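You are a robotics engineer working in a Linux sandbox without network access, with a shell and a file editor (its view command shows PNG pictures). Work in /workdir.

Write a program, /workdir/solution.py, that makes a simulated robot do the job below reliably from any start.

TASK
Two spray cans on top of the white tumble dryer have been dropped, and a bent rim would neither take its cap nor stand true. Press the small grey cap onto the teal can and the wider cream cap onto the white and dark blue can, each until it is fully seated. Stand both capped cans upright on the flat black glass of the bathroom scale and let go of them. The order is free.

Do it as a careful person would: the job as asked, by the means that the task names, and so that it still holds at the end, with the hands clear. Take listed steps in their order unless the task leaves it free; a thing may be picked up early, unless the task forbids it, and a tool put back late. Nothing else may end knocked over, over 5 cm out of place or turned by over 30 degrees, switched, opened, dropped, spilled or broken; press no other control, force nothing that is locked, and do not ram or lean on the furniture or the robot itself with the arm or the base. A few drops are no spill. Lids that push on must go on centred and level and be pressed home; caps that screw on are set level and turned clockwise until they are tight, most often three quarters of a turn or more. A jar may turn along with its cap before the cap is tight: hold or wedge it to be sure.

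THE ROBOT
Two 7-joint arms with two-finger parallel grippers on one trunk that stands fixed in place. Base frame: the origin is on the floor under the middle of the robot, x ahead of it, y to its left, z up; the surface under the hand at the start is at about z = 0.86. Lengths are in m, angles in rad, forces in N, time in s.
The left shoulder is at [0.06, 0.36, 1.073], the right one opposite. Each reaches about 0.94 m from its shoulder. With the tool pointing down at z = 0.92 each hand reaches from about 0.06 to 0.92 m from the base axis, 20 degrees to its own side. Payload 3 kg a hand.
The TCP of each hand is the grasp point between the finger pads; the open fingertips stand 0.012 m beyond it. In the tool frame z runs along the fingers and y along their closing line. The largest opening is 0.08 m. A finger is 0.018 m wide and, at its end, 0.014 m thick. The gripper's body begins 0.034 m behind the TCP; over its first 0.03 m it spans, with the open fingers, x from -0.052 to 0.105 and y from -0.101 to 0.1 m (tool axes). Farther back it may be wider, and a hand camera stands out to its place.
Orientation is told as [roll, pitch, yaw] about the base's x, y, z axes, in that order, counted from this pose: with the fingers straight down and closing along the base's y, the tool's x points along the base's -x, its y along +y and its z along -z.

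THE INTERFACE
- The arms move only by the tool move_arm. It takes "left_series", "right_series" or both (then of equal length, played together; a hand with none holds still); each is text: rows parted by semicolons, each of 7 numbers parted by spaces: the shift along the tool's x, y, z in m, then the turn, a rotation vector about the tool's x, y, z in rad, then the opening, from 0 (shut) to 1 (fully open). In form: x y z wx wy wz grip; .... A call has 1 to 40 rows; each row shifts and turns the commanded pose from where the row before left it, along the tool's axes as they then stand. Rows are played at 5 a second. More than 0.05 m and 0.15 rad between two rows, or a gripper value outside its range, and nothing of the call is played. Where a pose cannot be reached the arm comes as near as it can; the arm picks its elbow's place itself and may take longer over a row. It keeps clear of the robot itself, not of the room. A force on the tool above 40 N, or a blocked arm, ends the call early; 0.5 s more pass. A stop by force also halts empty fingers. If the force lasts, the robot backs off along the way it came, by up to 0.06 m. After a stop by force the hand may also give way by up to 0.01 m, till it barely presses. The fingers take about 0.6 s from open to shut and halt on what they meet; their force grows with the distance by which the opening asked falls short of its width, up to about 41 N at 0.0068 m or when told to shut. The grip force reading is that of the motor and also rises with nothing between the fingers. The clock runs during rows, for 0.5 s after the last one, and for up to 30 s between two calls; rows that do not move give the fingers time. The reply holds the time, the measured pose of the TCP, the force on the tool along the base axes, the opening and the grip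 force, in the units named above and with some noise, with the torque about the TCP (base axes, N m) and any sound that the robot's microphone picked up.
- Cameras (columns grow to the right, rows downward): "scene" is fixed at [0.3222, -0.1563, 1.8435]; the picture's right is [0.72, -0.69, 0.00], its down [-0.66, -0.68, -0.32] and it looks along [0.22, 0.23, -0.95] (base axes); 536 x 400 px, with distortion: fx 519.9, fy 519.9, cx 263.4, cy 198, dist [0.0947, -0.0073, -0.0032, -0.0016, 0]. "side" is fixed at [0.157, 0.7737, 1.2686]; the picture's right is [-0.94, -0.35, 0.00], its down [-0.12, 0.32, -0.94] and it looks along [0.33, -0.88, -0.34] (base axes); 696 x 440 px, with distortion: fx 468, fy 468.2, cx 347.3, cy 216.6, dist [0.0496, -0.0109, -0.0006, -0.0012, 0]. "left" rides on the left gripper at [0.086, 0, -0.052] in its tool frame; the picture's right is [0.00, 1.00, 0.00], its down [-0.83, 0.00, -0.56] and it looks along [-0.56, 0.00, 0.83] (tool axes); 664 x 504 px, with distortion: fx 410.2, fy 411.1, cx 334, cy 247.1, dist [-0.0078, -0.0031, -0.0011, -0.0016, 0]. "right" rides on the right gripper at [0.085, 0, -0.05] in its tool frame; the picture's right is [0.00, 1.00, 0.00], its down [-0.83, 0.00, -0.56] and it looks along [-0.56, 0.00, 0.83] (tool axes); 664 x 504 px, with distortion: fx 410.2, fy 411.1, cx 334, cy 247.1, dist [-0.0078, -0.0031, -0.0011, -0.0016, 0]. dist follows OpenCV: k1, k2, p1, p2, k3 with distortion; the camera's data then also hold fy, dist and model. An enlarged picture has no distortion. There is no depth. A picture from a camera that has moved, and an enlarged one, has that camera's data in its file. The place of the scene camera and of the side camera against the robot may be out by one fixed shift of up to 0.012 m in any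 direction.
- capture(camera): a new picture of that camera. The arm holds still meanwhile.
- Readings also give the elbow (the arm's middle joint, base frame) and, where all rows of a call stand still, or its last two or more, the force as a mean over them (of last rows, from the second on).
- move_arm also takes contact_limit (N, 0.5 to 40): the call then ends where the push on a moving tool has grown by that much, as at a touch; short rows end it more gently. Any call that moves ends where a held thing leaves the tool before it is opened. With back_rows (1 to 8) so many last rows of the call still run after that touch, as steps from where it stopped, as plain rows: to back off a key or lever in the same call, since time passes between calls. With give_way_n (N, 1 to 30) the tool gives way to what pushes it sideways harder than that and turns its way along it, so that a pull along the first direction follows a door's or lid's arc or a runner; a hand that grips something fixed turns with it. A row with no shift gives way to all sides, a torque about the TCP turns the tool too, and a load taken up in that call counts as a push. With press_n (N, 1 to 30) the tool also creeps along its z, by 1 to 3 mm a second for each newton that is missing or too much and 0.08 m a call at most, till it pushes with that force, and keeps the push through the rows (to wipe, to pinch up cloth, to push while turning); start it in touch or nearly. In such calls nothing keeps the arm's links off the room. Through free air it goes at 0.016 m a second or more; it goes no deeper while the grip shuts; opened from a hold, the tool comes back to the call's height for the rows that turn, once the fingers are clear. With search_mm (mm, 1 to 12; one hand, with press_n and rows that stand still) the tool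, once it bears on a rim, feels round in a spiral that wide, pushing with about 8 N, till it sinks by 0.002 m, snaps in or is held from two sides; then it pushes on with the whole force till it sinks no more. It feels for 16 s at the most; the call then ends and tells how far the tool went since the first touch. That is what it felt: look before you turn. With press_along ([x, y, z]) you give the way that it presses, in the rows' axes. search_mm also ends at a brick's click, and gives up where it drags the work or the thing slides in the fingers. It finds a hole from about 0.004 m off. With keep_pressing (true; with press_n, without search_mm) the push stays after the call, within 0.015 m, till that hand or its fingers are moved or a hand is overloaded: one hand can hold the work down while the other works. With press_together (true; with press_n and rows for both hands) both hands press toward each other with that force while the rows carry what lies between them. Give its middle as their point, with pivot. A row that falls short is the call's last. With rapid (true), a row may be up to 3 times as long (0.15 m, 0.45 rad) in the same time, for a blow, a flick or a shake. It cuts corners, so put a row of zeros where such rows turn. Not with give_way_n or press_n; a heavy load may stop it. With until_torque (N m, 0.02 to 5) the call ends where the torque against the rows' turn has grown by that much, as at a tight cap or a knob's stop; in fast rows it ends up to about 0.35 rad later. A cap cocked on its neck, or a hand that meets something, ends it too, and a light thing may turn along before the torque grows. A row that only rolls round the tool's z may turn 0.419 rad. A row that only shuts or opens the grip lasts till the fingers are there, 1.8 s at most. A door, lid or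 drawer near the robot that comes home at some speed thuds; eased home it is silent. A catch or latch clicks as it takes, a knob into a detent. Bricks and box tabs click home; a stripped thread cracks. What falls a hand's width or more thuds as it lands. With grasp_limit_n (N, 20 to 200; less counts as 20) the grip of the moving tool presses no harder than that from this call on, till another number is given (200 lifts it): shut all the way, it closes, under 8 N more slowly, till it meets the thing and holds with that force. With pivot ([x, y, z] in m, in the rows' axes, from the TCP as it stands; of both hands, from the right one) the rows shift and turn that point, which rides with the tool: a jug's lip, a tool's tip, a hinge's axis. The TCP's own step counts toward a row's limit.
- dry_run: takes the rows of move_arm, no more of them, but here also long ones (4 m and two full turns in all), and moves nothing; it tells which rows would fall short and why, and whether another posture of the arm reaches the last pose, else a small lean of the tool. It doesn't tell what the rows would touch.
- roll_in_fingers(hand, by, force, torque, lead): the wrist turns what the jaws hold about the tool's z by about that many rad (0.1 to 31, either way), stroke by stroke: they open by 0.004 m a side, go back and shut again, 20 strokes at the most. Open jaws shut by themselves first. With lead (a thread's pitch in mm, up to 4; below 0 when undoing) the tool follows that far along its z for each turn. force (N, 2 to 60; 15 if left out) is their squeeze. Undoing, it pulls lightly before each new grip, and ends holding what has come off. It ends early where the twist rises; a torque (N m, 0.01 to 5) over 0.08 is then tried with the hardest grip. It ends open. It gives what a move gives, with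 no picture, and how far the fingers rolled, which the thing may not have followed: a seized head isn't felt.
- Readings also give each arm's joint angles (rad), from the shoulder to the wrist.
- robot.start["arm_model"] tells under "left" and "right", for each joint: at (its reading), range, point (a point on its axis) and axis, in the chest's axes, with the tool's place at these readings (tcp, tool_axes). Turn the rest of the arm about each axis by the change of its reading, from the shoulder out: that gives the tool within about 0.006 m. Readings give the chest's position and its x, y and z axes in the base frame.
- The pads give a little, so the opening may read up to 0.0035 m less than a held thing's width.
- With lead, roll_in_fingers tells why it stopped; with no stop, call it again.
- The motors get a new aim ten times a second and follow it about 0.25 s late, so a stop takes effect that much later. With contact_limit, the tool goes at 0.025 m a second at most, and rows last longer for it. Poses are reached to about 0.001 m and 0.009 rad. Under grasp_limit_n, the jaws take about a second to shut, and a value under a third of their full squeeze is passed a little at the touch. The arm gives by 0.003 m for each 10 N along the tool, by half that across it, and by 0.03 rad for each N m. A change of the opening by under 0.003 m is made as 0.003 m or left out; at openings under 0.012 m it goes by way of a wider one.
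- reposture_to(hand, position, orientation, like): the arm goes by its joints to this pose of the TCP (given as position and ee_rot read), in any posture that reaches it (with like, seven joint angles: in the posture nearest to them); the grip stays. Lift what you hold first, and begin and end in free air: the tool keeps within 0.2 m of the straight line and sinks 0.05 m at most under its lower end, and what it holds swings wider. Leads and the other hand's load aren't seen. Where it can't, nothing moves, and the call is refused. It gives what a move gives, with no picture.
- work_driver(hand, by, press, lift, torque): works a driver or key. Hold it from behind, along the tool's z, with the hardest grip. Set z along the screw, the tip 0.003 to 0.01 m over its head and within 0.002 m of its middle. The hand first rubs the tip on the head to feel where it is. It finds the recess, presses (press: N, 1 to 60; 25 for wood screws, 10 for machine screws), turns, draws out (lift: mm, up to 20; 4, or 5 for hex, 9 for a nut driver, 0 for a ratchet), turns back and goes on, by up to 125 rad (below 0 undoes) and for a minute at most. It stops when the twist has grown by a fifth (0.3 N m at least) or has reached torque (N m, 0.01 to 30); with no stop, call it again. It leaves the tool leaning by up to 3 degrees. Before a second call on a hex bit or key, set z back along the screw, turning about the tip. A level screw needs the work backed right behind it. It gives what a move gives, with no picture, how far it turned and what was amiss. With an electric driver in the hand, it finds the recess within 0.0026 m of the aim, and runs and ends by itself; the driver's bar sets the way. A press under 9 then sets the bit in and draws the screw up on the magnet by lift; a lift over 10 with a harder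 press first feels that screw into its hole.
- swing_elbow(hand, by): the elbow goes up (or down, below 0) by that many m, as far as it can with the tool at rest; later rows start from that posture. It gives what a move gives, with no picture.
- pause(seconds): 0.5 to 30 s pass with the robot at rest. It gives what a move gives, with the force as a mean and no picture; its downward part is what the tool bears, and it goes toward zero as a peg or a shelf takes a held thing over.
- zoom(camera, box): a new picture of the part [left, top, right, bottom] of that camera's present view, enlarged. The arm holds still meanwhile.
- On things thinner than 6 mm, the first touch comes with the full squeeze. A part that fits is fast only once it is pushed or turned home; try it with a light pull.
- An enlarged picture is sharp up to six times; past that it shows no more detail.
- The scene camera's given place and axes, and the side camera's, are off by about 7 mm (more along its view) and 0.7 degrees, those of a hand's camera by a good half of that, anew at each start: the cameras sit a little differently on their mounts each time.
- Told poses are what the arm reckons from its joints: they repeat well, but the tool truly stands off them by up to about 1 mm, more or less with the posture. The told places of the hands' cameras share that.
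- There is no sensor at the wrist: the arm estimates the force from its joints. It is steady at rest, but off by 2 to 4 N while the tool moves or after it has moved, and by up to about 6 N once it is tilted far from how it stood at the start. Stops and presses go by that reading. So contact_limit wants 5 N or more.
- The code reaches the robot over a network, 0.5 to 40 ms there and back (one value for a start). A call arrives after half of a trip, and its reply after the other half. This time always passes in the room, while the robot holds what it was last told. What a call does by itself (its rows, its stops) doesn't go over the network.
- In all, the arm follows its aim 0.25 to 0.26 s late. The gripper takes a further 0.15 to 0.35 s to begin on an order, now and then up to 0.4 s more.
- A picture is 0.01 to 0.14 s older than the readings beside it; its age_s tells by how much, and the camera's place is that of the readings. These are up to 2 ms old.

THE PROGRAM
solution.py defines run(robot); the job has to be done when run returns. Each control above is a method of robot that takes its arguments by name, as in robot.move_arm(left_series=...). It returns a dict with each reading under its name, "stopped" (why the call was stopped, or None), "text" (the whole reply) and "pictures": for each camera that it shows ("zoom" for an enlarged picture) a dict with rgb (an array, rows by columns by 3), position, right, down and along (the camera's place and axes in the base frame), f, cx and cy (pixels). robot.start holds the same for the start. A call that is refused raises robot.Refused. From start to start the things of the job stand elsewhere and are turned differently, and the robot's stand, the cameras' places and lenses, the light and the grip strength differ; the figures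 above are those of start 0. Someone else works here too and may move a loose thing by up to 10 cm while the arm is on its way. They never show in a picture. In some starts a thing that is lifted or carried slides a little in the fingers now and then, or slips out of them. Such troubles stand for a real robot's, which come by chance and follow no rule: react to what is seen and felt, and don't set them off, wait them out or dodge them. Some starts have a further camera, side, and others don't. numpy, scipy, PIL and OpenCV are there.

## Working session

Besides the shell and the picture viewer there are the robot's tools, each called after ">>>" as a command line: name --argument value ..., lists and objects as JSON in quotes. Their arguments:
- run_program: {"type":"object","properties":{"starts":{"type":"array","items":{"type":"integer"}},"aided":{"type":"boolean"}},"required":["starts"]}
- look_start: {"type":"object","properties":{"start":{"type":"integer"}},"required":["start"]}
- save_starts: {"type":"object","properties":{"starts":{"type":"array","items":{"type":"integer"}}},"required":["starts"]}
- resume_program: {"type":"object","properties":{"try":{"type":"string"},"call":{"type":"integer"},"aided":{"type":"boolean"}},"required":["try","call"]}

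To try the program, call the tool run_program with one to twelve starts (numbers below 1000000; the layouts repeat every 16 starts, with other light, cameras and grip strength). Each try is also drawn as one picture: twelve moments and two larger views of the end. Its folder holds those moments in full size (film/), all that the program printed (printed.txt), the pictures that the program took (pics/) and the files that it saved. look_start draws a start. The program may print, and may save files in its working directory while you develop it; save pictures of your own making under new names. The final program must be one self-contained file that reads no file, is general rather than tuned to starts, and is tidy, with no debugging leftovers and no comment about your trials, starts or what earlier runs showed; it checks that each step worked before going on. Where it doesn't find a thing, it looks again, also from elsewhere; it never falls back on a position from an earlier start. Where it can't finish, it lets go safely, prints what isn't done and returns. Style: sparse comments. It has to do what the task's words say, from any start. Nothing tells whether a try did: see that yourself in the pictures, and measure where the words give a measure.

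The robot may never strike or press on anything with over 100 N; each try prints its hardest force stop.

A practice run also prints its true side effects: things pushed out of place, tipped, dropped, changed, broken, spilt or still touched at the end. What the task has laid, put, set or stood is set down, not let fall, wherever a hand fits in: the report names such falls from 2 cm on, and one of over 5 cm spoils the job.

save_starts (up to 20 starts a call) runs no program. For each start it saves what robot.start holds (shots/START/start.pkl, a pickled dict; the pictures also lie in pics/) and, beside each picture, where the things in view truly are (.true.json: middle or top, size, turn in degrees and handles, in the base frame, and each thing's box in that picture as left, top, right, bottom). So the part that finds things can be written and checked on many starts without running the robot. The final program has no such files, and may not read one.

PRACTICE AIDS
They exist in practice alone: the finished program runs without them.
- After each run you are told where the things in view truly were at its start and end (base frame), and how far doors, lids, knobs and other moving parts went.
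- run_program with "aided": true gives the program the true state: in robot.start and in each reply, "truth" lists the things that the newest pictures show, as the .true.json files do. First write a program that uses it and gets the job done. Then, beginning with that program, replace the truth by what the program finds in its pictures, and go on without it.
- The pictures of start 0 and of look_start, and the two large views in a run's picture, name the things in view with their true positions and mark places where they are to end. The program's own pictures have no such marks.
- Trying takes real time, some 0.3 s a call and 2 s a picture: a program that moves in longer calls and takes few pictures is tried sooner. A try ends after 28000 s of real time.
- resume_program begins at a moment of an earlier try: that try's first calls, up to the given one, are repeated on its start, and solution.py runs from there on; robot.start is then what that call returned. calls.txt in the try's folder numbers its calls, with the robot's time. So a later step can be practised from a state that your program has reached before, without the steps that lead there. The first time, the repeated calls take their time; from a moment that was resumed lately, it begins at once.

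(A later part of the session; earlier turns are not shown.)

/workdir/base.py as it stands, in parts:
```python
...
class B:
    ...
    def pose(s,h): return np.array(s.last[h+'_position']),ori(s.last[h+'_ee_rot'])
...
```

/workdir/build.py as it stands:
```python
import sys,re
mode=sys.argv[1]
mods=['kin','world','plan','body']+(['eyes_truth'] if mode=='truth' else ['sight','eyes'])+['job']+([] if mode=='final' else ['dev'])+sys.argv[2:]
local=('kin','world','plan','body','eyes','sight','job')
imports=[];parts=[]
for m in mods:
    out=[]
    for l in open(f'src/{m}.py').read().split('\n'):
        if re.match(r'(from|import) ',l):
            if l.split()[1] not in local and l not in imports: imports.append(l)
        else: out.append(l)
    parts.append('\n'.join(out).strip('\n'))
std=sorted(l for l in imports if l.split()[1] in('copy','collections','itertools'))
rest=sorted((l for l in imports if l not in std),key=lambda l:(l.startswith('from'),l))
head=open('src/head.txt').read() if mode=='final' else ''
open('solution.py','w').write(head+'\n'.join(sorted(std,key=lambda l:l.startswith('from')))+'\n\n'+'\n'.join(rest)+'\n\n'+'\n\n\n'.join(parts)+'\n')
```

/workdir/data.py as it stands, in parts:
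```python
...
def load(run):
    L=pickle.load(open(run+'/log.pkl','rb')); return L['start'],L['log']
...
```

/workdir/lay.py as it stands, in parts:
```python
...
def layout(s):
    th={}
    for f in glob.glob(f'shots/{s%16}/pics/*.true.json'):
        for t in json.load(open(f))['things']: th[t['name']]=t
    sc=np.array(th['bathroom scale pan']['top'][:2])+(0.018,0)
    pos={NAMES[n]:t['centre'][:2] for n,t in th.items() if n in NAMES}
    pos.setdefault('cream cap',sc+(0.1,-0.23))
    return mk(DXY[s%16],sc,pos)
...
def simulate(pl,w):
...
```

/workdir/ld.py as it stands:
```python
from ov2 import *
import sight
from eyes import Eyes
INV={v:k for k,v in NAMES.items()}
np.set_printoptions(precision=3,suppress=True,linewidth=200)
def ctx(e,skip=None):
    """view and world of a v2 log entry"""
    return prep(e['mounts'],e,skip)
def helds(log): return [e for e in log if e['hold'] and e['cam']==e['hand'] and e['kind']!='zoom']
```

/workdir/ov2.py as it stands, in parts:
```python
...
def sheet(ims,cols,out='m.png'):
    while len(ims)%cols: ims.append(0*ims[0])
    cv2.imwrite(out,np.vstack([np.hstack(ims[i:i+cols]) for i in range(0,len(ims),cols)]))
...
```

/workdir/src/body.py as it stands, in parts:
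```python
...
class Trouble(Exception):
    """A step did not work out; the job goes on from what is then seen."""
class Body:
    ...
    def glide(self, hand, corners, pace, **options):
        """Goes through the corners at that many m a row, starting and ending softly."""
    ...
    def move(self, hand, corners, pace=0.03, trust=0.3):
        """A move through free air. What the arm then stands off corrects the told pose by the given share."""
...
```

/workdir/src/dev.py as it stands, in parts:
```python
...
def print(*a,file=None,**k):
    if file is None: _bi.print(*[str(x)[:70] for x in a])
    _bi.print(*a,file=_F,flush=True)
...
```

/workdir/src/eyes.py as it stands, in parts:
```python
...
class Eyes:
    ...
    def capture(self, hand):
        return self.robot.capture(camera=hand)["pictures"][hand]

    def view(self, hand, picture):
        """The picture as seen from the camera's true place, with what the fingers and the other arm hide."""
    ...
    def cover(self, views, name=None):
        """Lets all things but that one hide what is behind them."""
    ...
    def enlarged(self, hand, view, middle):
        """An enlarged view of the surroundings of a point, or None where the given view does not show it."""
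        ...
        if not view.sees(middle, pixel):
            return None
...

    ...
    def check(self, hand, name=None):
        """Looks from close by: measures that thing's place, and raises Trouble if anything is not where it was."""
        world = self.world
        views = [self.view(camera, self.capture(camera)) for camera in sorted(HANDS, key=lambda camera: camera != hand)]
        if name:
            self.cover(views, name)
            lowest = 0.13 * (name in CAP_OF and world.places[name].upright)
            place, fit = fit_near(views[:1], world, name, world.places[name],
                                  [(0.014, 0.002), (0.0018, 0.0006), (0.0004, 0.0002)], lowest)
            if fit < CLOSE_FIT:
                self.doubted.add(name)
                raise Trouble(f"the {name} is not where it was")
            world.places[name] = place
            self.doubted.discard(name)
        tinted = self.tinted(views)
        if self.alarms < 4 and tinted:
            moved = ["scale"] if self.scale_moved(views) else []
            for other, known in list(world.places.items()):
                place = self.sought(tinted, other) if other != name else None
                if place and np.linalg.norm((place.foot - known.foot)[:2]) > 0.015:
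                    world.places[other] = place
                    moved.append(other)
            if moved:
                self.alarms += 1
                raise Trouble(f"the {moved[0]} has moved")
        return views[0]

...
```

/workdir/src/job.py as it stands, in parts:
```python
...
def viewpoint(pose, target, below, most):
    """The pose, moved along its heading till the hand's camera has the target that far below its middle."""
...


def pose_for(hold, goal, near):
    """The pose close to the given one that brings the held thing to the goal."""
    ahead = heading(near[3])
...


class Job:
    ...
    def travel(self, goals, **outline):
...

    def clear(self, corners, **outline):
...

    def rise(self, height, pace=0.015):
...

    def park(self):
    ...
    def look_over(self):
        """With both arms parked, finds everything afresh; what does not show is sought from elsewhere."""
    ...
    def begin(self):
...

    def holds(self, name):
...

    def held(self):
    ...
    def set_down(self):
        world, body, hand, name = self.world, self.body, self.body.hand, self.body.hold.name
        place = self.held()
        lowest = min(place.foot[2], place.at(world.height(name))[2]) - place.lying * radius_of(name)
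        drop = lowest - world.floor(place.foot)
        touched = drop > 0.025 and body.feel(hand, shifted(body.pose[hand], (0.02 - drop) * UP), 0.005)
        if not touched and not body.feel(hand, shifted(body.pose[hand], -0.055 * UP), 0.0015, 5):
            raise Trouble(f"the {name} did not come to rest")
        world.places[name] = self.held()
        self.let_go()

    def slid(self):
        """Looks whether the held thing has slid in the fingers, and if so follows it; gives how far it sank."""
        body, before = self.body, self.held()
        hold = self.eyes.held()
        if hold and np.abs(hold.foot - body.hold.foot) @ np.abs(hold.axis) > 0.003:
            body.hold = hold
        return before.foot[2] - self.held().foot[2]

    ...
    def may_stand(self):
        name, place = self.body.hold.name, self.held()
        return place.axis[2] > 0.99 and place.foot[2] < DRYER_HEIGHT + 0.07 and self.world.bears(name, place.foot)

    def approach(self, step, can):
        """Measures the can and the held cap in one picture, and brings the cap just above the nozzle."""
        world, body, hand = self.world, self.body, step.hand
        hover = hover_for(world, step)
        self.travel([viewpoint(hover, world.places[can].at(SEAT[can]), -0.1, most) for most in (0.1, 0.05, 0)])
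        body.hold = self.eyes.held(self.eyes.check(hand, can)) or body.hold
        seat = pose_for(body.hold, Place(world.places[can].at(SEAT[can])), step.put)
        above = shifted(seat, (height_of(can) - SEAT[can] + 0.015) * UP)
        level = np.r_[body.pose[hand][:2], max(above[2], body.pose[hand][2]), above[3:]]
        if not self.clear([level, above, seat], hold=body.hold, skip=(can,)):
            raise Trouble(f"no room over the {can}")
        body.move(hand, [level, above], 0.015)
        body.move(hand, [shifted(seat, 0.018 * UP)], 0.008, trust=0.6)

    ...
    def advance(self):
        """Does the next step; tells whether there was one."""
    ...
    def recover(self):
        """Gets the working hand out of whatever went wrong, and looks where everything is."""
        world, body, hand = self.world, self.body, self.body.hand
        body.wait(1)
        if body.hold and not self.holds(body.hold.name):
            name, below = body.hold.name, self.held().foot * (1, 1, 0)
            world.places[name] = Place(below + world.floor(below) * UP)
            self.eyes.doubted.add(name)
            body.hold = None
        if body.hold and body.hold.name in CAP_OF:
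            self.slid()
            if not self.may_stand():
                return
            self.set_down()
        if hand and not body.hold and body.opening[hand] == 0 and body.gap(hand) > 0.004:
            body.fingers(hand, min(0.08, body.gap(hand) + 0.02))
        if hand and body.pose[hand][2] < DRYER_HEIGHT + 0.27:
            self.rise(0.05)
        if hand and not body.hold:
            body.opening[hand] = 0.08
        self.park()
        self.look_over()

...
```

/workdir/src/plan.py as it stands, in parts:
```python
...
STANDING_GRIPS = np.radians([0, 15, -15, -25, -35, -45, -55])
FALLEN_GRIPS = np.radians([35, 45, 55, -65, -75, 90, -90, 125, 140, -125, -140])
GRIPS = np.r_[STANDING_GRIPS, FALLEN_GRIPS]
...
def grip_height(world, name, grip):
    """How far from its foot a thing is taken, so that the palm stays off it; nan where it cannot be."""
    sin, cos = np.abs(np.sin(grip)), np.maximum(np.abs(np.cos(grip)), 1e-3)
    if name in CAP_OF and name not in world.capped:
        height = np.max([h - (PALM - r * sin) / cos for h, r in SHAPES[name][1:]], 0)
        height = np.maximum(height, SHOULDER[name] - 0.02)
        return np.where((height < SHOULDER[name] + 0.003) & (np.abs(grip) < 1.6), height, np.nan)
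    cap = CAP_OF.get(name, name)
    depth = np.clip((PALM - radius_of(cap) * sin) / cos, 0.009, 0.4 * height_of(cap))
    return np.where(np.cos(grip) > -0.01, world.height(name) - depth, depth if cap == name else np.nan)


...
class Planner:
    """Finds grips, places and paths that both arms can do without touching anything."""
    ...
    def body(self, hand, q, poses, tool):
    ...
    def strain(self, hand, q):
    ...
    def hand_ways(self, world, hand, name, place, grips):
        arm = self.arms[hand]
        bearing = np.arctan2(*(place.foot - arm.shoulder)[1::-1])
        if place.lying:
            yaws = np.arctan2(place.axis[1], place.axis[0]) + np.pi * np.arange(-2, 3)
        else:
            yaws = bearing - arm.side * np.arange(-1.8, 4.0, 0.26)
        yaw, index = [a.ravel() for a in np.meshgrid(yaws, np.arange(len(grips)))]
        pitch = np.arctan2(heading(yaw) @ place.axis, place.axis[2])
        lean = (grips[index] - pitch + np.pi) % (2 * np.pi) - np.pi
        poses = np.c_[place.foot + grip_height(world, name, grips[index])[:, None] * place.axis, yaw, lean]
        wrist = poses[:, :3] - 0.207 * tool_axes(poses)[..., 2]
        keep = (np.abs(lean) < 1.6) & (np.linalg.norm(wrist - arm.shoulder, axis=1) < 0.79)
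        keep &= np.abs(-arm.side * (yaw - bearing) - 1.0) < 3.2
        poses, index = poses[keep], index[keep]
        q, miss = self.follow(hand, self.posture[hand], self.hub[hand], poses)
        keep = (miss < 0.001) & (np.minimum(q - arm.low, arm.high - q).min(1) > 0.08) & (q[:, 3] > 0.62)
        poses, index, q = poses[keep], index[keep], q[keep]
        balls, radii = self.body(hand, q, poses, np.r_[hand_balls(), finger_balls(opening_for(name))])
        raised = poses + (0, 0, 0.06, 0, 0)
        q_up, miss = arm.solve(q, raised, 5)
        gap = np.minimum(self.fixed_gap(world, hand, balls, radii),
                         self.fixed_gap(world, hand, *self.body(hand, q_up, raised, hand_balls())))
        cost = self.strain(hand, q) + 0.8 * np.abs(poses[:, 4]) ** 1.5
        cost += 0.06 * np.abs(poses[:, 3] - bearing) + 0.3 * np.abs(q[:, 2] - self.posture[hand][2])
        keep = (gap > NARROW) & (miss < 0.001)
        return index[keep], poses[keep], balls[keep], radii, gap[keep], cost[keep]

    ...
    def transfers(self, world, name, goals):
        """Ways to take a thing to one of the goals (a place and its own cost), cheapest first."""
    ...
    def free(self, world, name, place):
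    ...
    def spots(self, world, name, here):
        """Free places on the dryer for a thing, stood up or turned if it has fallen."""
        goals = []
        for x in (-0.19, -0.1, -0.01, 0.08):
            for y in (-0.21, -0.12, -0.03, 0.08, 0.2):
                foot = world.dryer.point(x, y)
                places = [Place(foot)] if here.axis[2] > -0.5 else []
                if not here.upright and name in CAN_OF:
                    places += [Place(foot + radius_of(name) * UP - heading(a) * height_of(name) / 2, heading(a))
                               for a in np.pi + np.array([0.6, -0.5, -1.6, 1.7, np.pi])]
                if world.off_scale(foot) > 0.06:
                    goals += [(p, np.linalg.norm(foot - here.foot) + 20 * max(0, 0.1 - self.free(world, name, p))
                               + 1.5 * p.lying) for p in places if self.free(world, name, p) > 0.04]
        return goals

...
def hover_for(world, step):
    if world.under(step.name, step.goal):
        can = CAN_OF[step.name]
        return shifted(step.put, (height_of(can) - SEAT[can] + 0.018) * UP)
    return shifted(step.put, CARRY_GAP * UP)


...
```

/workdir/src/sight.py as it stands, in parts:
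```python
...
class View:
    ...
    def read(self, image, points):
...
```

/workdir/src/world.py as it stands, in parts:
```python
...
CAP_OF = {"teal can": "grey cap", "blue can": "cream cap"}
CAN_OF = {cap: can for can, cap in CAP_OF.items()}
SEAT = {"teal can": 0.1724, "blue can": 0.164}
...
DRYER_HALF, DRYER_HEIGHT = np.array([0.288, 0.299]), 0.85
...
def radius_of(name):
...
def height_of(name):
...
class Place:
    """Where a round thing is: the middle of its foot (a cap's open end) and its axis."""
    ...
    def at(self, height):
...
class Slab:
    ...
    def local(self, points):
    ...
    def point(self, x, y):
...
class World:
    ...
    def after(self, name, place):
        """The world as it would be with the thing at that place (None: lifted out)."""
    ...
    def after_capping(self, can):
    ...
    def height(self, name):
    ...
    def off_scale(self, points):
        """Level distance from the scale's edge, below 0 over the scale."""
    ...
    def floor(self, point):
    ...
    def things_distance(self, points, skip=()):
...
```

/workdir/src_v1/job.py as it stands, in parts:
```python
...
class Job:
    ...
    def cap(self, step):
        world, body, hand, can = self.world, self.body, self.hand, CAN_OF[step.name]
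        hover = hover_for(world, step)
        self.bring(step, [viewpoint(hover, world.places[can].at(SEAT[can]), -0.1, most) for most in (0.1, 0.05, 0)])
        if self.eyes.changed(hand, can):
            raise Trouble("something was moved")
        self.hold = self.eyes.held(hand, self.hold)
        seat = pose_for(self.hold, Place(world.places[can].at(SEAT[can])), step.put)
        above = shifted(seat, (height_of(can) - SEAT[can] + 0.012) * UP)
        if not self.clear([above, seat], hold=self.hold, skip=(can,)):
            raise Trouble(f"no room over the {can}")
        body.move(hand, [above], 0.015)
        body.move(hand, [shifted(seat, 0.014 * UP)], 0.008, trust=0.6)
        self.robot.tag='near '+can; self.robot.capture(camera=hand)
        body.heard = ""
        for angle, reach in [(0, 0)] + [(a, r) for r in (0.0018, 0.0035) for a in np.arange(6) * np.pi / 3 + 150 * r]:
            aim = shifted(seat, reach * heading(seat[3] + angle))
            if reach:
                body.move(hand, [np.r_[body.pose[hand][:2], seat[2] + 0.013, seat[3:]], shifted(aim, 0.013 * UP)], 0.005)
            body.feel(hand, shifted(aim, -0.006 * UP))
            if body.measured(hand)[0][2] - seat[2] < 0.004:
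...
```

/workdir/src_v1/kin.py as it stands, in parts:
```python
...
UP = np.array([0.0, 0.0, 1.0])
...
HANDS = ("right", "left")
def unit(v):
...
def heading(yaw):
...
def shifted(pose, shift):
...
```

```bash
cd /workdir && python - <<'EOF'
def sub(path,a,b):
    s=open(path).read(); assert a in s,(path,a); open(path,'w').write(s.replace(a,b))
P='src/plan.py';J='src/job.py'
sub(P,'0.009, 0.4 * height_of(cap))','0.009, 0.4 * height_of(cap) if cap == name else 0.025)')
sub(P,'SEAT[can] + 0.018) * UP)','SEAT[can] + 0.022) * UP)')
sub(P,'cost = self.strain(hand, q) + 0.8 * np.abs(poses[:, 4]) ** 1.5','cost = self.strain(hand, q) + 2 * np.maximum(0, 0.85 - q_up[:, 3]) + 0.8 * np.abs(poses[:, 4]) ** 1.5')
sub(J,'''        above = shifted(seat, (height_of(can) - SEAT[can] + 0.015) * UP)
        level = np.r_[body.pose[hand][:2], max(above[2], body.pose[hand][2]), above[3:]]
        if not self.clear([level, above, seat], hold=body.hold, skip=(can,)):
            raise Trouble(f"no room over the {can}")
        body.move(hand, [level, above], 0.015)
''','''        above = shifted(seat, (height_of(can) - SEAT[can] + 0.012) * UP)
        if not self.clear([above, seat], hold=body.hold, skip=(can,)):
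            raise Trouble(f"no room over the {can}")
        body.move(hand, [above], 0.015)
''')
sub(J,'''        if hand and body.pose[hand][2] < DRYER_HEIGHT + 0.27:
            self.rise(0.05)
''','''        if hand and body.pose[hand][2] < DRYER_HEIGHT + 0.23:
            body.glide(hand, [shifted(body.pose[hand], 0.05 * UP)], 0.015)
''')
sub(J,'''        if hold and np.abs(hold.foot - body.hold.foot) @ np.abs(hold.axis) > 0.003:
''','''        if hold and (abs((hold.foot - body.hold.foot) @ hold.axis) > 0.0035 or hold.axis @ body.hold.axis < 0.998):
''')
sub(J,'''        place = self.held()
        lowest = min(''','''        if 0.8 < self.held().axis[2] < 0.996:
            body.move(hand, [pose_for(body.hold, Place(self.held().at(0.006)), body.pose[hand])], 0.005)
        place = self.held()
        lowest = min(''')
sub(J,'return place.axis[2] > 0.99 and place.foot[2]','return place.upright and place.foot[2]')
EOF
python - <<'EOF'
from ld import *
st,log=load('runs/015_start140')
ims=[]
for e in log:
    if 'grey cap' in e['doubted'] and e['cam']=='right' or e['kind']=='zoom':
        print(e['n'],e['cam'],e['kind'],e['tag'][-30:],e['places'].get('grey cap'))
        if e['kind']=='zoom' or 'check' in e['tag']: ims.append(cv2.resize(pic(e)['rgb'][...,::-1],(420,320)))
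        t=e['truth']['air freshener cap']
print(t); sheet(ims[:4]+ims[-2:],3)
EOF
grep -A12 "left the tool" runs/015_start140/trace.txt | grep "^   " | cut -c1-420
```

```text
67 right right recover/look_over/survey (array([ 0.47, -0.12,  0.85]), array([0., 0., 1.]))
70 right right recover/look_over/survey (array([ 0.47, -0.12,  0.85]), array([0., 0., 1.]))
72 left zoom k_over/survey/studied/enlarged (array([ 0.47, -0.12,  0.85]), array([0., 0., 1.]))
75 right right take/check (array([ 0.438, -0.019,  0.869]), array([-0.711,  0.704,  0.   ]))
81 right right shift/slid/held (array([ 0.438, -0.019,  0.869]), array([-0.711,  0.704,  0.   ]))
83 right right shift/slid/held (array([ 0.438, -0.019,  0.869]), array([-0.711,  0.704,  0.   ]))
85 right right shift/slid/held (array([ 0.438, -0.019,  0.869]), array([-0.711,  0.704,  0.   ]))
87 right right shift/slid/held (array([ 0.438, -0.019,  0.869]), array([-0.711,  0.704,  0.   ]))
89 right right shift/slid/held (array([ 0.438, -0.019,  0.869]), array([-0.711,  0.704,  0.   ]))
91 right right shift/slid/held (array([ 0.438, -0.019,  0.869]), array([-0.711,  0.704,  0.   ]))
92 right right shift/check (array([ 0.438, -0.019,  0.869]), array([-0.711,  0.704,  0.   ]))
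97 right right shift/check (array([ 0.438, -0.019,  0.869]), array([-0.711,  0.704,  0.   ]))
100 right right take/check (array([ 0.438, -0.019,  0.869]), array([-0.711,  0.704,  0.   ]))
103 right right take/check (array([ 0.438, -0.019,  0.869]), array([-0.711,  0.704,  0.   ]))
{'name': 'air freshener cap', 'centre': [0.421, 0.004, 0.869], 'size': [0.038, 0.038, 0.041], 'yaw': 47.0, 'tilt': 90, 'foot_top_z': [0.843, 0.896]}
    SURVEY ('missing', ['grey cap'], [0.633, 0.168, 0.874], ['teal can [0.393, -0.054, 0.95] e[0.8, -13.3, 9.5] t0', 'blue can [0.669, 0.081, 0.972] e[3.3, -6.9, 0.5] t0'])
    SURVEY ('missing', [], [0.633, 0.168, 0.874], ['grey cap [0.423, -0.005, 0.869][-0.7, 0.7, 0.0] e[2.4, -8.9, 0.0] t90'])
    NEXT_STEP ('teal can', 'right', -65, [0.393, -0.054, 0.996, 0.763, -1.134], [0.532, -0.107, 0.996, 0.252, -1.134], np.float64(8.8))
    CHECK teal can [0.392, -0.042, 0.95] e[0.4, -0.7, 9.5] t0
```

View /workdir/m.png

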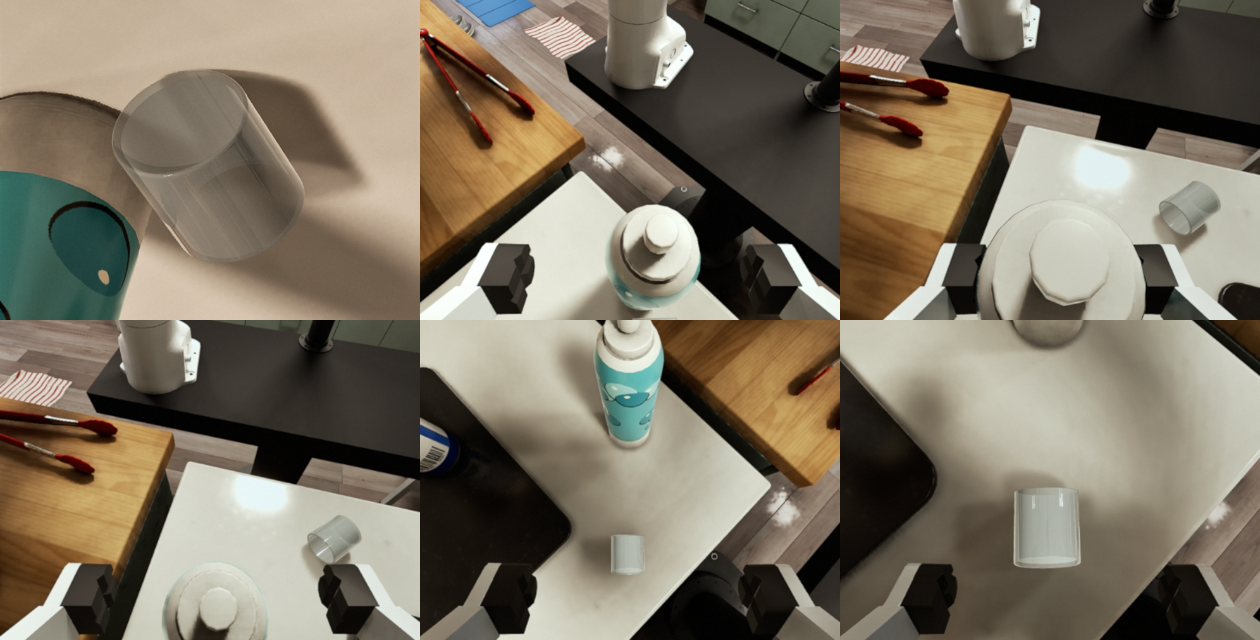

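```bash
cd /workdir && cat > src/h_flip.py <<'EOF'
def _harness(job,spy):
    rng=np.random.default_rng(int(abs(spy.start['pictures']['scene']['position'][0])*1e4)); w,body,pl,eyes=job.world,job.body,job.planner,job.eyes
    flip=lambda n,p:Place(p.at(height_of(n)),-p.axis)
    def shot(hand,n,true):
        spy.tag='x'; v=eyes.view(hand,eyes.capture(hand)); eyes.cover([v],n)
        spy.tag='sample %s %s'%(n,' '.join('%.4f'%x for x in np.r_[true.foot,true.axis])); eyes.enlarged(hand,v,true.at(height_of(n)/2)); spy.tag=''
    def samples(n,true):
        c=true.at(height_of(n)/2)
        for k in range(3):
            for _ in range(20):
                hand=body.hand or 'right'; body.hand=hand; yaw=np.arctan2(*(c-pl.arms[hand].shoulder)[1::-1])+rng.uniform(-1.5,1.5); lean=rng.choice([-.35,0,0,.3])
                try: job.travel([viewpoint(np.r_[c+UP*rng.uniform(.14,.26),yaw,lean],c,-0.1,0.3)]); shot(hand,n,true); break
                except Trouble: pass
        job.park()
        for h in HANDS: shot(h,n,true)
    work=job.work
    def mine():
        job.begin(); job.look_over()
        for n in CAN_OF:
            try:
                samples(n,w.places[n]); w.places[n]=flip(n,w.places[n]); eyes.alarms=9
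                for stage in range(2):
                    def ch(world):
                        goals=[g for g in pl.spots(w,n,w.places[n]) if g[0].lying==(stage==0)]; st=pl.transfers(w,n,goals)
                        if stage==0:
                            ok={}
                            for s in st:
                                if id(s.goal) not in ok and len(ok)<12:
                                    a=w.after(n,s.goal); ok[id(s.goal)]=bool(pl.transfers(a,n,[g for g in pl.spots(a,n,s.goal) if g[0].upright]))
                            st=[s for s in st if ok.get(id(s.goal))]
                        return iter(st[:60])
                    pl.choices=ch; did=job.advance(); del pl.choices
                    if not did: print('no way',n,stage); break
                    samples(n,flip(n,w.places[n]))
                w.places[n]=flip(n,w.places[n])
            except Trouble as t:
                print('harness',n,t); pl.__dict__.pop('choices',0)
                if body.hold and job.holds(n): job.set_down()
                break
        eyes.alarms=0; eyes.doubted|=set(CAN_OF); job.begin=lambda:0
        if FULL: work()
        else: job.recover()
    job.work=mine
FULL=False
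EOF
python build.py dev h_flip
```

```text
(no output)
```

>>> run_program --starts '[201,204,207,210]' --aided true

```text
start 201: the program ran to its end; ended at 48 s after 37 calls; force stops 0; side effects: none; picture: runs/016_start201/film.png
truly, at the start (base frame, m): air freshener bottle middle [0.529, -0.118, 0.94], turned 63.0 degrees; bathroom scale pan top [0.524, 0.24, 0.874], turned 90.0 degrees; air freshener can middle [0.518, 0.034, 0.947], turned 110.0 degrees; air freshener nozzle middle [0.529, -0.118, 1.041], slid to -0.0 (shut 0.0, open 0.004); air freshener cap middle [0.42, -0.12, 0.87], turned 90.0 degrees; ironing press lid middle [0.672, -0.6, 1.165], turned to 61.7 degrees (shut 0.0, open 62.0); lid middle [0.642, 0.01, 0.876], turned 90.0 degrees; bathroom scale middle [0.542, 0.24, 0.862], turned 90.0 degrees; linen napkin middle [0.596, -0.596, 0.971], its own corners [[0.711, -0.724, 0.971], [0.72, -0.491, 0.972], [0.498, -0.476, 0.971], [0.488, -0.711, 0.972]], 100% lying open; laundry tongs middle [0.311, -0.424, 0.875], turned 90.0 degrees
truly, at the end (base frame, m): air freshener bottle middle [0.529, -0.118, 0.94], turned 63.0 degrees; bathroom scale pan top [0.524, 0.24, 0.874], turned 90.0 degrees; air freshener can middle [0.518, 0.034, 0.947], turned 110.0 degrees; ironing press lid middle [0.672, -0.6, 1.165], turned to 61.7 degrees (shut 0.0, open 62.0); laundry tongs middle [0.311, -0.424, 0.875], turned 90.0 degrees; air freshener nozzle middle [0.529, -0.118, 1.041], slid to -0.0 (shut 0.0, open 0.004)
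truly, parts that move: air freshener nozzle slides from 0 (shut) to 4 (open) mm: -0 at the start, -0 to -0 on the way, -0 at the end; ironing press lid turns from 0 (shut) to 62 (open) degrees: 61.7 at the start, 61.7 to 61.7 on the way, 61.7 at the end; tumble dryer start button slides from 0 (shut) to 2 (open) mm: -0 at the start, -0 to -0 on the way, -0 at the end; tumble dryer power button slides from 0 (shut) to 2 (open) mm: -0 at the start, -0 to -0 on the way, -0 at the end; tumble dryer program dial turns from 0 (shut) to 315 (open) degrees: -0 at the start, -0 to -0 on the way, -0 at the end
no way grey cap 0
no way cream cap 0

start 204: the program ran to its end; ended at 53 s after 39 calls; force stops 0; side effects: none; picture: runs/016_start204/film.png
truly, at the start (base frame, m): air freshener bottle middle [0.392, -0.041, 0.94], turned 159.0 degrees; bathroom scale pan top [0.612, 0.176, 0.874], turned 90.0 degrees; air freshener can middle [0.5, -0.049, 0.947], turned 148.0 degrees; air freshener nozzle middle [0.392, -0.041, 1.041], slid to -0.0 (shut 0.0, open 0.004); softener bottle middle [0.805, 0.221, 1.526], turned -98.0 degrees; softener bottle middle [0.807, 0.13, 1.526], turned -96.0 degrees; white vinegar bottle middle [0.811, 0.03, 1.526], turned -96.0 degrees; bathroom scale middle [0.63, 0.176, 0.862], turned 90.0 degrees; air freshener cap middle [0.47, -0.12, 0.87], turned 90.0 degrees; hand wash bottle middle [0.808, -0.072, 1.495], turned -82.0 degrees; soap flakes jar middle [0.806, -0.281, 1.47], turned -85.0 degrees; wash booster bottle middle [0.812, -0.179, 1.516], turned -88.0 degrees; lid middle [0.73, -0.054, 0.876], turned 90.0 degrees; citric acid jar middle [0.806, -0.401, 1.47], turned -93.0 degrees; softener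 flip cap middle [0.805, 0.221, 1.636], turned to -0.0 degrees (shut 0.0, open 150.0)
truly, at the end (base frame, m): air freshener bottle middle [0.392, -0.041, 0.94], turned 159.0 degrees; bathroom scale pan top [0.612, 0.176, 0.874], turned 90.0 degrees; air freshener can middle [0.5, -0.049, 0.947], turned 148.0 degrees; laundry tongs middle [0.361, -0.424, 0.875], turned 90.0 degrees; air freshener nozzle middle [0.392, -0.041, 1.041], slid to -0.0 (shut 0.0, open 0.004)
truly, parts that move: air freshener nozzle slides from 0 (shut) to 4 (open) mm: -0 at the start, -0 to -0 on the way, -0 at the end; softener flip cap turns from 0 (shut) to 150 (open) degrees: -0 at the start, -0 to -0 on the way, -0 at the end; tumble dryer start button slides from 0 (shut) to 2 (open) mm: -0 at the start, -0 to -0 on the way, -0 at the end; tumble dryer power button slides from 0 (shut) to 2 (open) mm: -0 at the start, -0 to -0 on the way, -0 at the end; tumble dryer program dial turns from 0 (shut) to 315 (open) degrees: -0 at the start, -0 to -0 on the way, -0 at the end
no way grey cap 0
no way cream cap 0

start 207: the program ran to its end; ended at 128 s after 79 calls; force stops 0; side effects: none; picture: runs/016_start207/film.png
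truly, at the start (base frame, m): air freshener bottle middle [0.529, 0.019, 0.94], turned 179.0 degrees; bathroom scale pan top [0.714, 0.29, 0.874], turned 90.0 degrees; air freshener can middle [0.607, -0.003, 0.947], turned -85.0 degrees; air freshener nozzle middle [0.529, 0.019, 1.041], slid to -0.0 (shut 0.0, open 0.004); soap flakes jar middle [0.755, -0.231, 1.47], turned -85.0 degrees; wash booster bottle middle [0.762, -0.129, 1.516], turned -88.0 degrees; ironing press lid middle [0.672, -0.55, 1.165], turned to 61.7 degrees (shut 0.0, open 62.0); hand wash bottle middle [0.758, -0.023, 1.495], turned -82.0 degrees; baking soda jar middle [0.761, -0.459, 1.47], turned -85.0 degrees; air freshener cap middle [0.42, -0.07, 0.87], turned 90.0 degrees; linen napkin middle [0.596, -0.546, 0.971], its own corners [[0.711, -0.675, 0.971], [0.72, -0.441, 0.972], [0.498, -0.426, 0.971], [0.488, -0.661, 0.972]], 100% lying open; bathroom scale middle [0.732, 0.29, 0.862], turned 90.0 degrees
truly, at the end (base frame, m): air freshener bottle middle [0.529, 0.019, 0.94], turned 179.0 degrees; bathroom scale pan top [0.714, 0.29, 0.874], turned 90.0 degrees; air freshener can middle [0.607, -0.003, 0.947], turned -85.0 degrees; ironing press lid middle [0.672, -0.55, 1.165], turned to 61.7 degrees (shut 0.0, open 62.0); laundry tongs middle [0.31, -0.374, 0.875], turned 90.0 degrees
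truly, parts that move: air freshener nozzle slides from 0 (shut) to 4 (open) mm: -0 at the start, -0 to -0 on the way, -0 at the end; ironing press lid turns from 0 (shut) to 62 (open) degrees: 61.7 at the start, 61.7 to 61.7 on the way, 61.7 at the end; tumble dryer start button slides from 0 (shut) to 2 (open) mm: -0 at the start, -0 to -0 on the way, -0 at the end; tumble dryer power button slides from 0 (shut) to 2 (open) mm: -0 at the start, -0 to -0 on the way, -0 at the end; tumble dryer program dial turns from 0 (shut) to 315 (open) degrees: -0 at the start, -0 to -0 on the way, -0 at the end; tumble dryer water tank slides from 0 (shut) to 200 (open) mm: 0 at the start, 0 to 0 on the way, 0 at the end
no way grey cap 0
harness cream cap fell short

start 210: the program ran to its end; ended at 54 s after 39 calls; force stops 0; side effects: none; picture: runs/016_start210/film.png
truly, at the start (base frame, m): air freshener bottle middle [0.612, 0.013, 0.94], turned 150.0 degrees; bathroom scale pan top [0.575, 0.24, 0.874], turned 90.0 degrees; air freshener can middle [0.73, -0.116, 0.947], turned 63.0 degrees; air freshener nozzle middle [0.612, 0.013, 1.041], slid to -0.0 (shut 0.0, open 0.004); bathroom scale middle [0.593, 0.24, 0.862], turned 90.0 degrees; air freshener cap middle [0.47, -0.12, 0.87], turned 90.0 degrees; laundry tongs middle [0.361, -0.424, 0.875], turned 90.0 degrees; ironing press lid middle [0.722, -0.6, 1.165], turned to 61.7 degrees (shut 0.0, open 62.0); lid middle [0.693, 0.01, 0.876], turned 90.0 degrees
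truly, at the end (base frame, m): air freshener bottle middle [0.612, 0.013, 0.94], turned 150.0 degrees; bathroom scale pan top [0.575, 0.24, 0.874], turned 90.0 degrees; air freshener can middle [0.73, -0.116, 0.947], turned 63.0 degrees; laundry tongs middle [0.361, -0.424, 0.875], turned 90.0 degrees
truly, parts that move: air freshener nozzle slides from 0 (shut) to 4 (open) mm: -0 at the start, -0 to -0 on the way, -0 at the end; ironing press lid turns from 0 (shut) to 62 (open) degrees: 61.7 at the start, 61.7 to 61.7 on the way, 61.7 at the end; tumble dryer start button slides from 0 (shut) to 2 (open) mm: -0 at the start, -0 to -0 on the way, -0 at the end; tumble dryer power button slides from 0 (shut) to 2 (open) mm: -0 at the start, -0 to -0 on the way, -0 at the end; tumble dryer program dial turns from 0 (shut) to 315 (open) degrees: -0 at the start, -0 to -0 on the way, -0 at the end
no way grey cap 0
no way cream cap 0
```

```bash
cd /workdir && cat > lay2.py <<'EOF'
from lay import *
import time
def fallen(seed,kind):
    r=np.random.default_rng(seed); w=layout(seed%16); n=['grey cap','cream cap'][r.integers(2)]
    if kind=='can':
        n=CAN_OF[n]; w=w.after_capping(n)
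    ref=w.places[CAN_OF.get(n,n)].foot; far=w.places[n].foot if kind!='can' else w.scale.top
    other=[c for c in CAP_OF if c!=CAN_OF.get(n,n)][0]
    if r.random()<.5:
        w=w.after_capping(other); w.places[other]=Place(w.scale.point(r.choice([-.075,.035]),-.08))
    h=w.height(n)
    while True:
        c=ref+r.uniform(0,1)*(far-ref)+r.normal(size=3)*.06; c[2]=w.floor(c)
        if kind=='inv': p=Place(c+h*UP,-UP)
        elif kind=='up': p=Place(c)
        else:
            a=heading(r.uniform(0,6.28)); p=Place(c+radius_of(n)*UP-a*h/2,a)
        pts=p.at(np.linspace(0,h,5)[:,None]); o=w.off_scale(pts)
        if w.things_distance(pts,(n,)).min()>radius_of(n)+.002 and ((o>radius_of(n)).all() or (o<0).all()) and (np.abs(w.dryer.local(pts)[:,:2])<DRYER_HALF-.01).all(): break
    w.places[n]=p; return w,n,c
if __name__=='__main__':
    st=pickle.load(open('shots/0/start.pkl','rb')); kind=sys.argv[1]; good=0; S=range(int(sys.argv[2]),int(sys.argv[3])); T=time.time()
    for s in S:
        t=time.time(); pl=Planner(st); w,n,c=fallen(s,kind); ok,out=simulate(pl,w); good+=ok
        if not ok or len(sys.argv)>4: print(s,n,c[:2].round(2),w.places[n].axis[:2].round(1),'off %.2f free %.2f'%(w.off_scale(c),pl.free(w,n,w.places[n])),'OK' if ok else 'FAIL','%.0fs'%(time.time()-t),' '.join(o.split(' y')[0] for o in out),flush=True)
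    print(kind,good,'of',len(S),'%.0fs'%(time.time()-T))
EOF
export OMP_NUM_THREADS=1; (timeout 560 python lay2.py lie 0 24 > a.txt &  timeout 560 python lay2.py inv 0 20 > b.txt; wait); cat a.txt b.txt; grep -B2 "harness cream" runs/016_start207/trace.txt | cut -c1-300
```

```text
4 cream cap [0.73 0.06] [-1.  0.] off 0.03 free 0.07 FAIL 2s gcap^ r 0 tcan> l 0
12 cream cap [ 0.71 -0.02] [ 0.9 -0.3] off 0.04 free 0.13 FAIL 1s gcap^ l -25 tcan> l 0
13 cream cap [0.84 0.12] [1.  0.2] off -0.03 free 0.19 FAIL 2s gcap^ r 0 tcan> l 0
14 grey cap [ 0.52 -0.1 ] [0.9 0.4] off 0.24 free 0.09 FAIL 0s 
22 cream cap [0.8 0. ] [ 0.6 -0.8] off 0.09 free 0.02 FAIL 1s 
lie 19 of 24 57s
14 grey cap [0.49 0.01] [-0. -0.] off 0.13 free 0.02 FAIL 1s 
17 cream cap [ 0.62 -0.16] [-0. -0.] off 0.25 free 0.02 FAIL 1s 
18 cream cap [ 0.78 -0.05] [-0. -0.] off 0.14 free 0.03 FAIL 2s gcap^ r 0 tcan> l 0
inv 17 of 20 75s
    CHECK None
71 mine/take/travel/move r 118.1 [0.3799, 0.2462, 1.0825] [0.0, 0.96, 2.63] F [4.1, -0.5, -0.9] g 0.0799 0.1 ['right hand out of reach, approached as far as the arm can: row 1 (row 1: the arm would mee']
harness cream cap fell short
```

```bash
cd /workdir && grep -h "would mee" runs/016_start207/calls.txt runs/016_start207/trace.txt | head -2 | cut -c1-400; python - <<'EOF'
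def sub(path,a,b):
    s=open(path).read(); assert a in s,(path,a); open(path,'w').write(s.replace(a,b))
P='src/plan.py'
sub(P,'[35, 45, 55, -65, -75, 90, -90, 125, 140, -125, -140]','[25, 35, 45, 55, 70, -65, -75, 90, -90, 115, -110, 130, 145, -150, -165]')
sub(P,'''                    places += [Place(foot + radius_of(name) * UP - heading(a) * height_of(name) / 2, heading(a))
                               for a in np.pi + np.array([0.6, -0.5, -1.6, 1.7, np.pi])]
''','''                    dip = 0.35 * (here.axis[2] < -0.5)
                    for axis in heading(0.6 + np.arange(6) * np.pi / 3) * np.cos(dip) - np.sin(dip) * UP:
                        top = foot + radius_of(name) * np.cos(dip) * UP + axis * (1, 1, 0) * height_of(name) / 2
                        places.append(Place(top - height_of(name) * axis, axis))
''')
EOF
export OMP_NUM_THREADS=1; (timeout 560 python lay2.py lie 0 24 > a.txt; timeout 300 python lay2.py can 0 16 >> a.txt) &  timeout 560 python lay2.py inv 0 20 v > b.txt; wait; cat a.txt b.txt | cut -c1-150
```

```text
71 mine/take/travel/move r 118.1 [0.3799, 0.2462, 1.0825] [0.0, 0.96, 2.63] F [4.1, -0.5, -0.9] g 0.0799 0.1 ['right hand out of reach, approached as far as the arm can: row 1 (row 1: the arm would mee']
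4 cream cap [0.73 0.06] [-1.  0.] off 0.03 free 0.07 FAIL 2s gcap^ r 0 tcan> l 0
12 cream cap [ 0.71 -0.02] [ 0.9 -0.3] off 0.04 free 0.13 FAIL 1s gcap^ l -25 tcan> l 0
13 cream cap [0.84 0.12] [1.  0.2] off -0.03 free 0.19 FAIL 2s gcap^ r 0 tcan> l 0
14 grey cap [ 0.52 -0.1 ] [0.9 0.4] off 0.24 free 0.09 FAIL 0s 
lie 20 of 24 63s
2 blue can [0.59 0.03] [-1.   0.3] off 0.06 free 0.05 FAIL 0s 
8 blue can [0.63 0.03] [-0.8  0.6] off 0.10 free 0.07 FAIL 1s gcap^ l 0 tcan> l 0
11 teal can [ 0.67 -0.09] [-1.  -0.1] off 0.23 free 0.25 FAIL 0s 
can 13 of 16 22s
0 cream cap [ 0.67 -0.16] [-0. -0.] off 0.25 free 0.04 OK 4s ccap~ r 130 ccap^ r 55 bcan> r -35
1 grey cap [ 0.5  -0.01] [-0. -0.] off 0.10 free 0.05 OK 4s ccap^ l 15 bcan> r 0 gcap~ r -150 gcap^ l -90 tcan> l 0
2 cream cap [0.55 0.09] [-0. -0.] off -0.00 free 0.02 OK 4s ccap~ l 115 ccap^ l 55 bcan> r 15
3 cream cap [ 0.81 -0.04] [-0. -0.] off 0.13 free 0.03 OK 5s ccap~ r -150 ccap^ r 55 bcan> l -35
4 cream cap [0.81 0.02] [-0. -0.] off 0.09 free 0.08 OK 4s gcap^ r 0 tcan> l 0 ccap~ r 145 ccap^ r 55 bcan> r 15
5 cream cap [0.85 0.  ] [-0. -0.] off 0.09 free 0.11 OK 6s gcap^ l 0 tcan> l 15 ccap~ r 145 ccap^ l 55 bcan> l -35
6 grey cap [ 0.52 -0.07] [-0. -0.] off 0.16 free 0.03 OK 4s gcap~ l -150 gcap^ r 70 tcan> r 0
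7 cream cap [0.68 0.01] [-0. -0.] off 0.13 free 0.05 OK 5s gcap^ r 0 tcan> l 0 ccap~ r -150 ccap^ l 55 bcan> l 0
8 cream cap [0.71 0.02] [-0. -0.] off 0.11 free 0.11 OK 4s gcap^ l 15 tcan> l 0 ccap~ r -150 ccap^ l 55 bcan> l 0
9 grey cap [ 0.5  -0.05] [-0. -0.] off 0.14 free 0.03 OK 3s gcap~ l -150 gcap^ l -90 tcan> l 0
10 cream cap [0.72 0.06] [-0. -0.] off 0.13 free 0.10 OK 4s ccap~ r -150 ccap^ l 55 bcan> r -35
11 grey cap [ 0.49 -0.07] [-0. -0.] off 0.24 free 0.07 OK 4s gcap~ r 130 gcap^ r 70 tcan> l 15
12 cream cap [0.59 0.05] [-0. -0.] off -0.02 free 0.07 OK 4s gcap^ l -25 tcan> l 0 ccap~ l 130 ccap^ r 90 bcan> l 0
13 cream cap [ 0.76 -0.05] [-0. -0.] off 0.14 free 0.05 OK 5s gcap^ r 0 tcan> l 0 ccap~ r -165 ccap^ l 55 bcan> l 0
14 grey cap [0.49 0.01] [-0. -0.] off 0.13 free 0.02 OK 3s gcap~ r -150 gcap^ l -90 tcan> l 0
15 cream cap [ 0.82 -0.04] [-0. -0.] off 0.18 free 0.16 OK 5s gcap^ r 0 tcan> l 15 ccap~ r 145 ccap^ l 55 bcan> l 15
16 cream cap [ 0.81 -0.01] [-0. -0.] off 0.16 free 0.08 OK 4s ccap~ l -150 ccap^ r 55 bcan> r -35
17 cream cap [ 0.62 -0.16] [-0. -0.] off 0.25 free 0.02 OK 3s ccap~ r -165 ccap^ l 55 bcan> r 0
18 cream cap [ 0.78 -0.05] [-0. -0.] off 0.14 free 0.03 OK 4s gcap^ r 0 tcan> l 0 ccap~ l -150 ccap^ r 55 bcan> r 15
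19 cream cap [ 0.76 -0.04] [-0. -0.] off 0.13 free 0.02 OK 6s gcap^ r 0 tcan> l 15 ccap~ r -150 ccap^ r 55 bcan> l -35
inv 20 of 20 86s
```

```bash
cd /workdir && sed -i 's/\[(0.014, 0.002), (0.0018, 0.0006)/[(0.02, 0.002), (0.0018, 0.0006)/' src/eyes.py && python - <<'EOF'
s=open('src/h_flip.py').read()
s=s.replace('''a=w.after(n,s.goal); ok[id(s.goal)]=bool(pl.transfers(a,n,[g for g in pl.spots(a,n,s.goal) if g[0].upright]))
                            st=[s for s in st if ok.get(id(s.goal))]''','''ax=unit(s.goal.axis*(1,1,0)); c=s.goal.at(height_of(n)/2)*(1,1,0)+(.85+radius_of(n))*UP
                                    a=w.after(n,Place(c-ax*height_of(n)/2,ax)); ok[id(s.goal)]=bool(pl.transfers(a,n,[g for g in pl.spots(a,n,a.places[n]) if g[0].upright]))
                            st=[s for s in st if ok.get(id(s.goal))][:40]+st''').replace('FULL=False','FULL=True')
open('src/h_flip.py','w').write(s)
EOF
python build.py dev h_flip; rm -rf runs/016*
```

```text
(no output)
```

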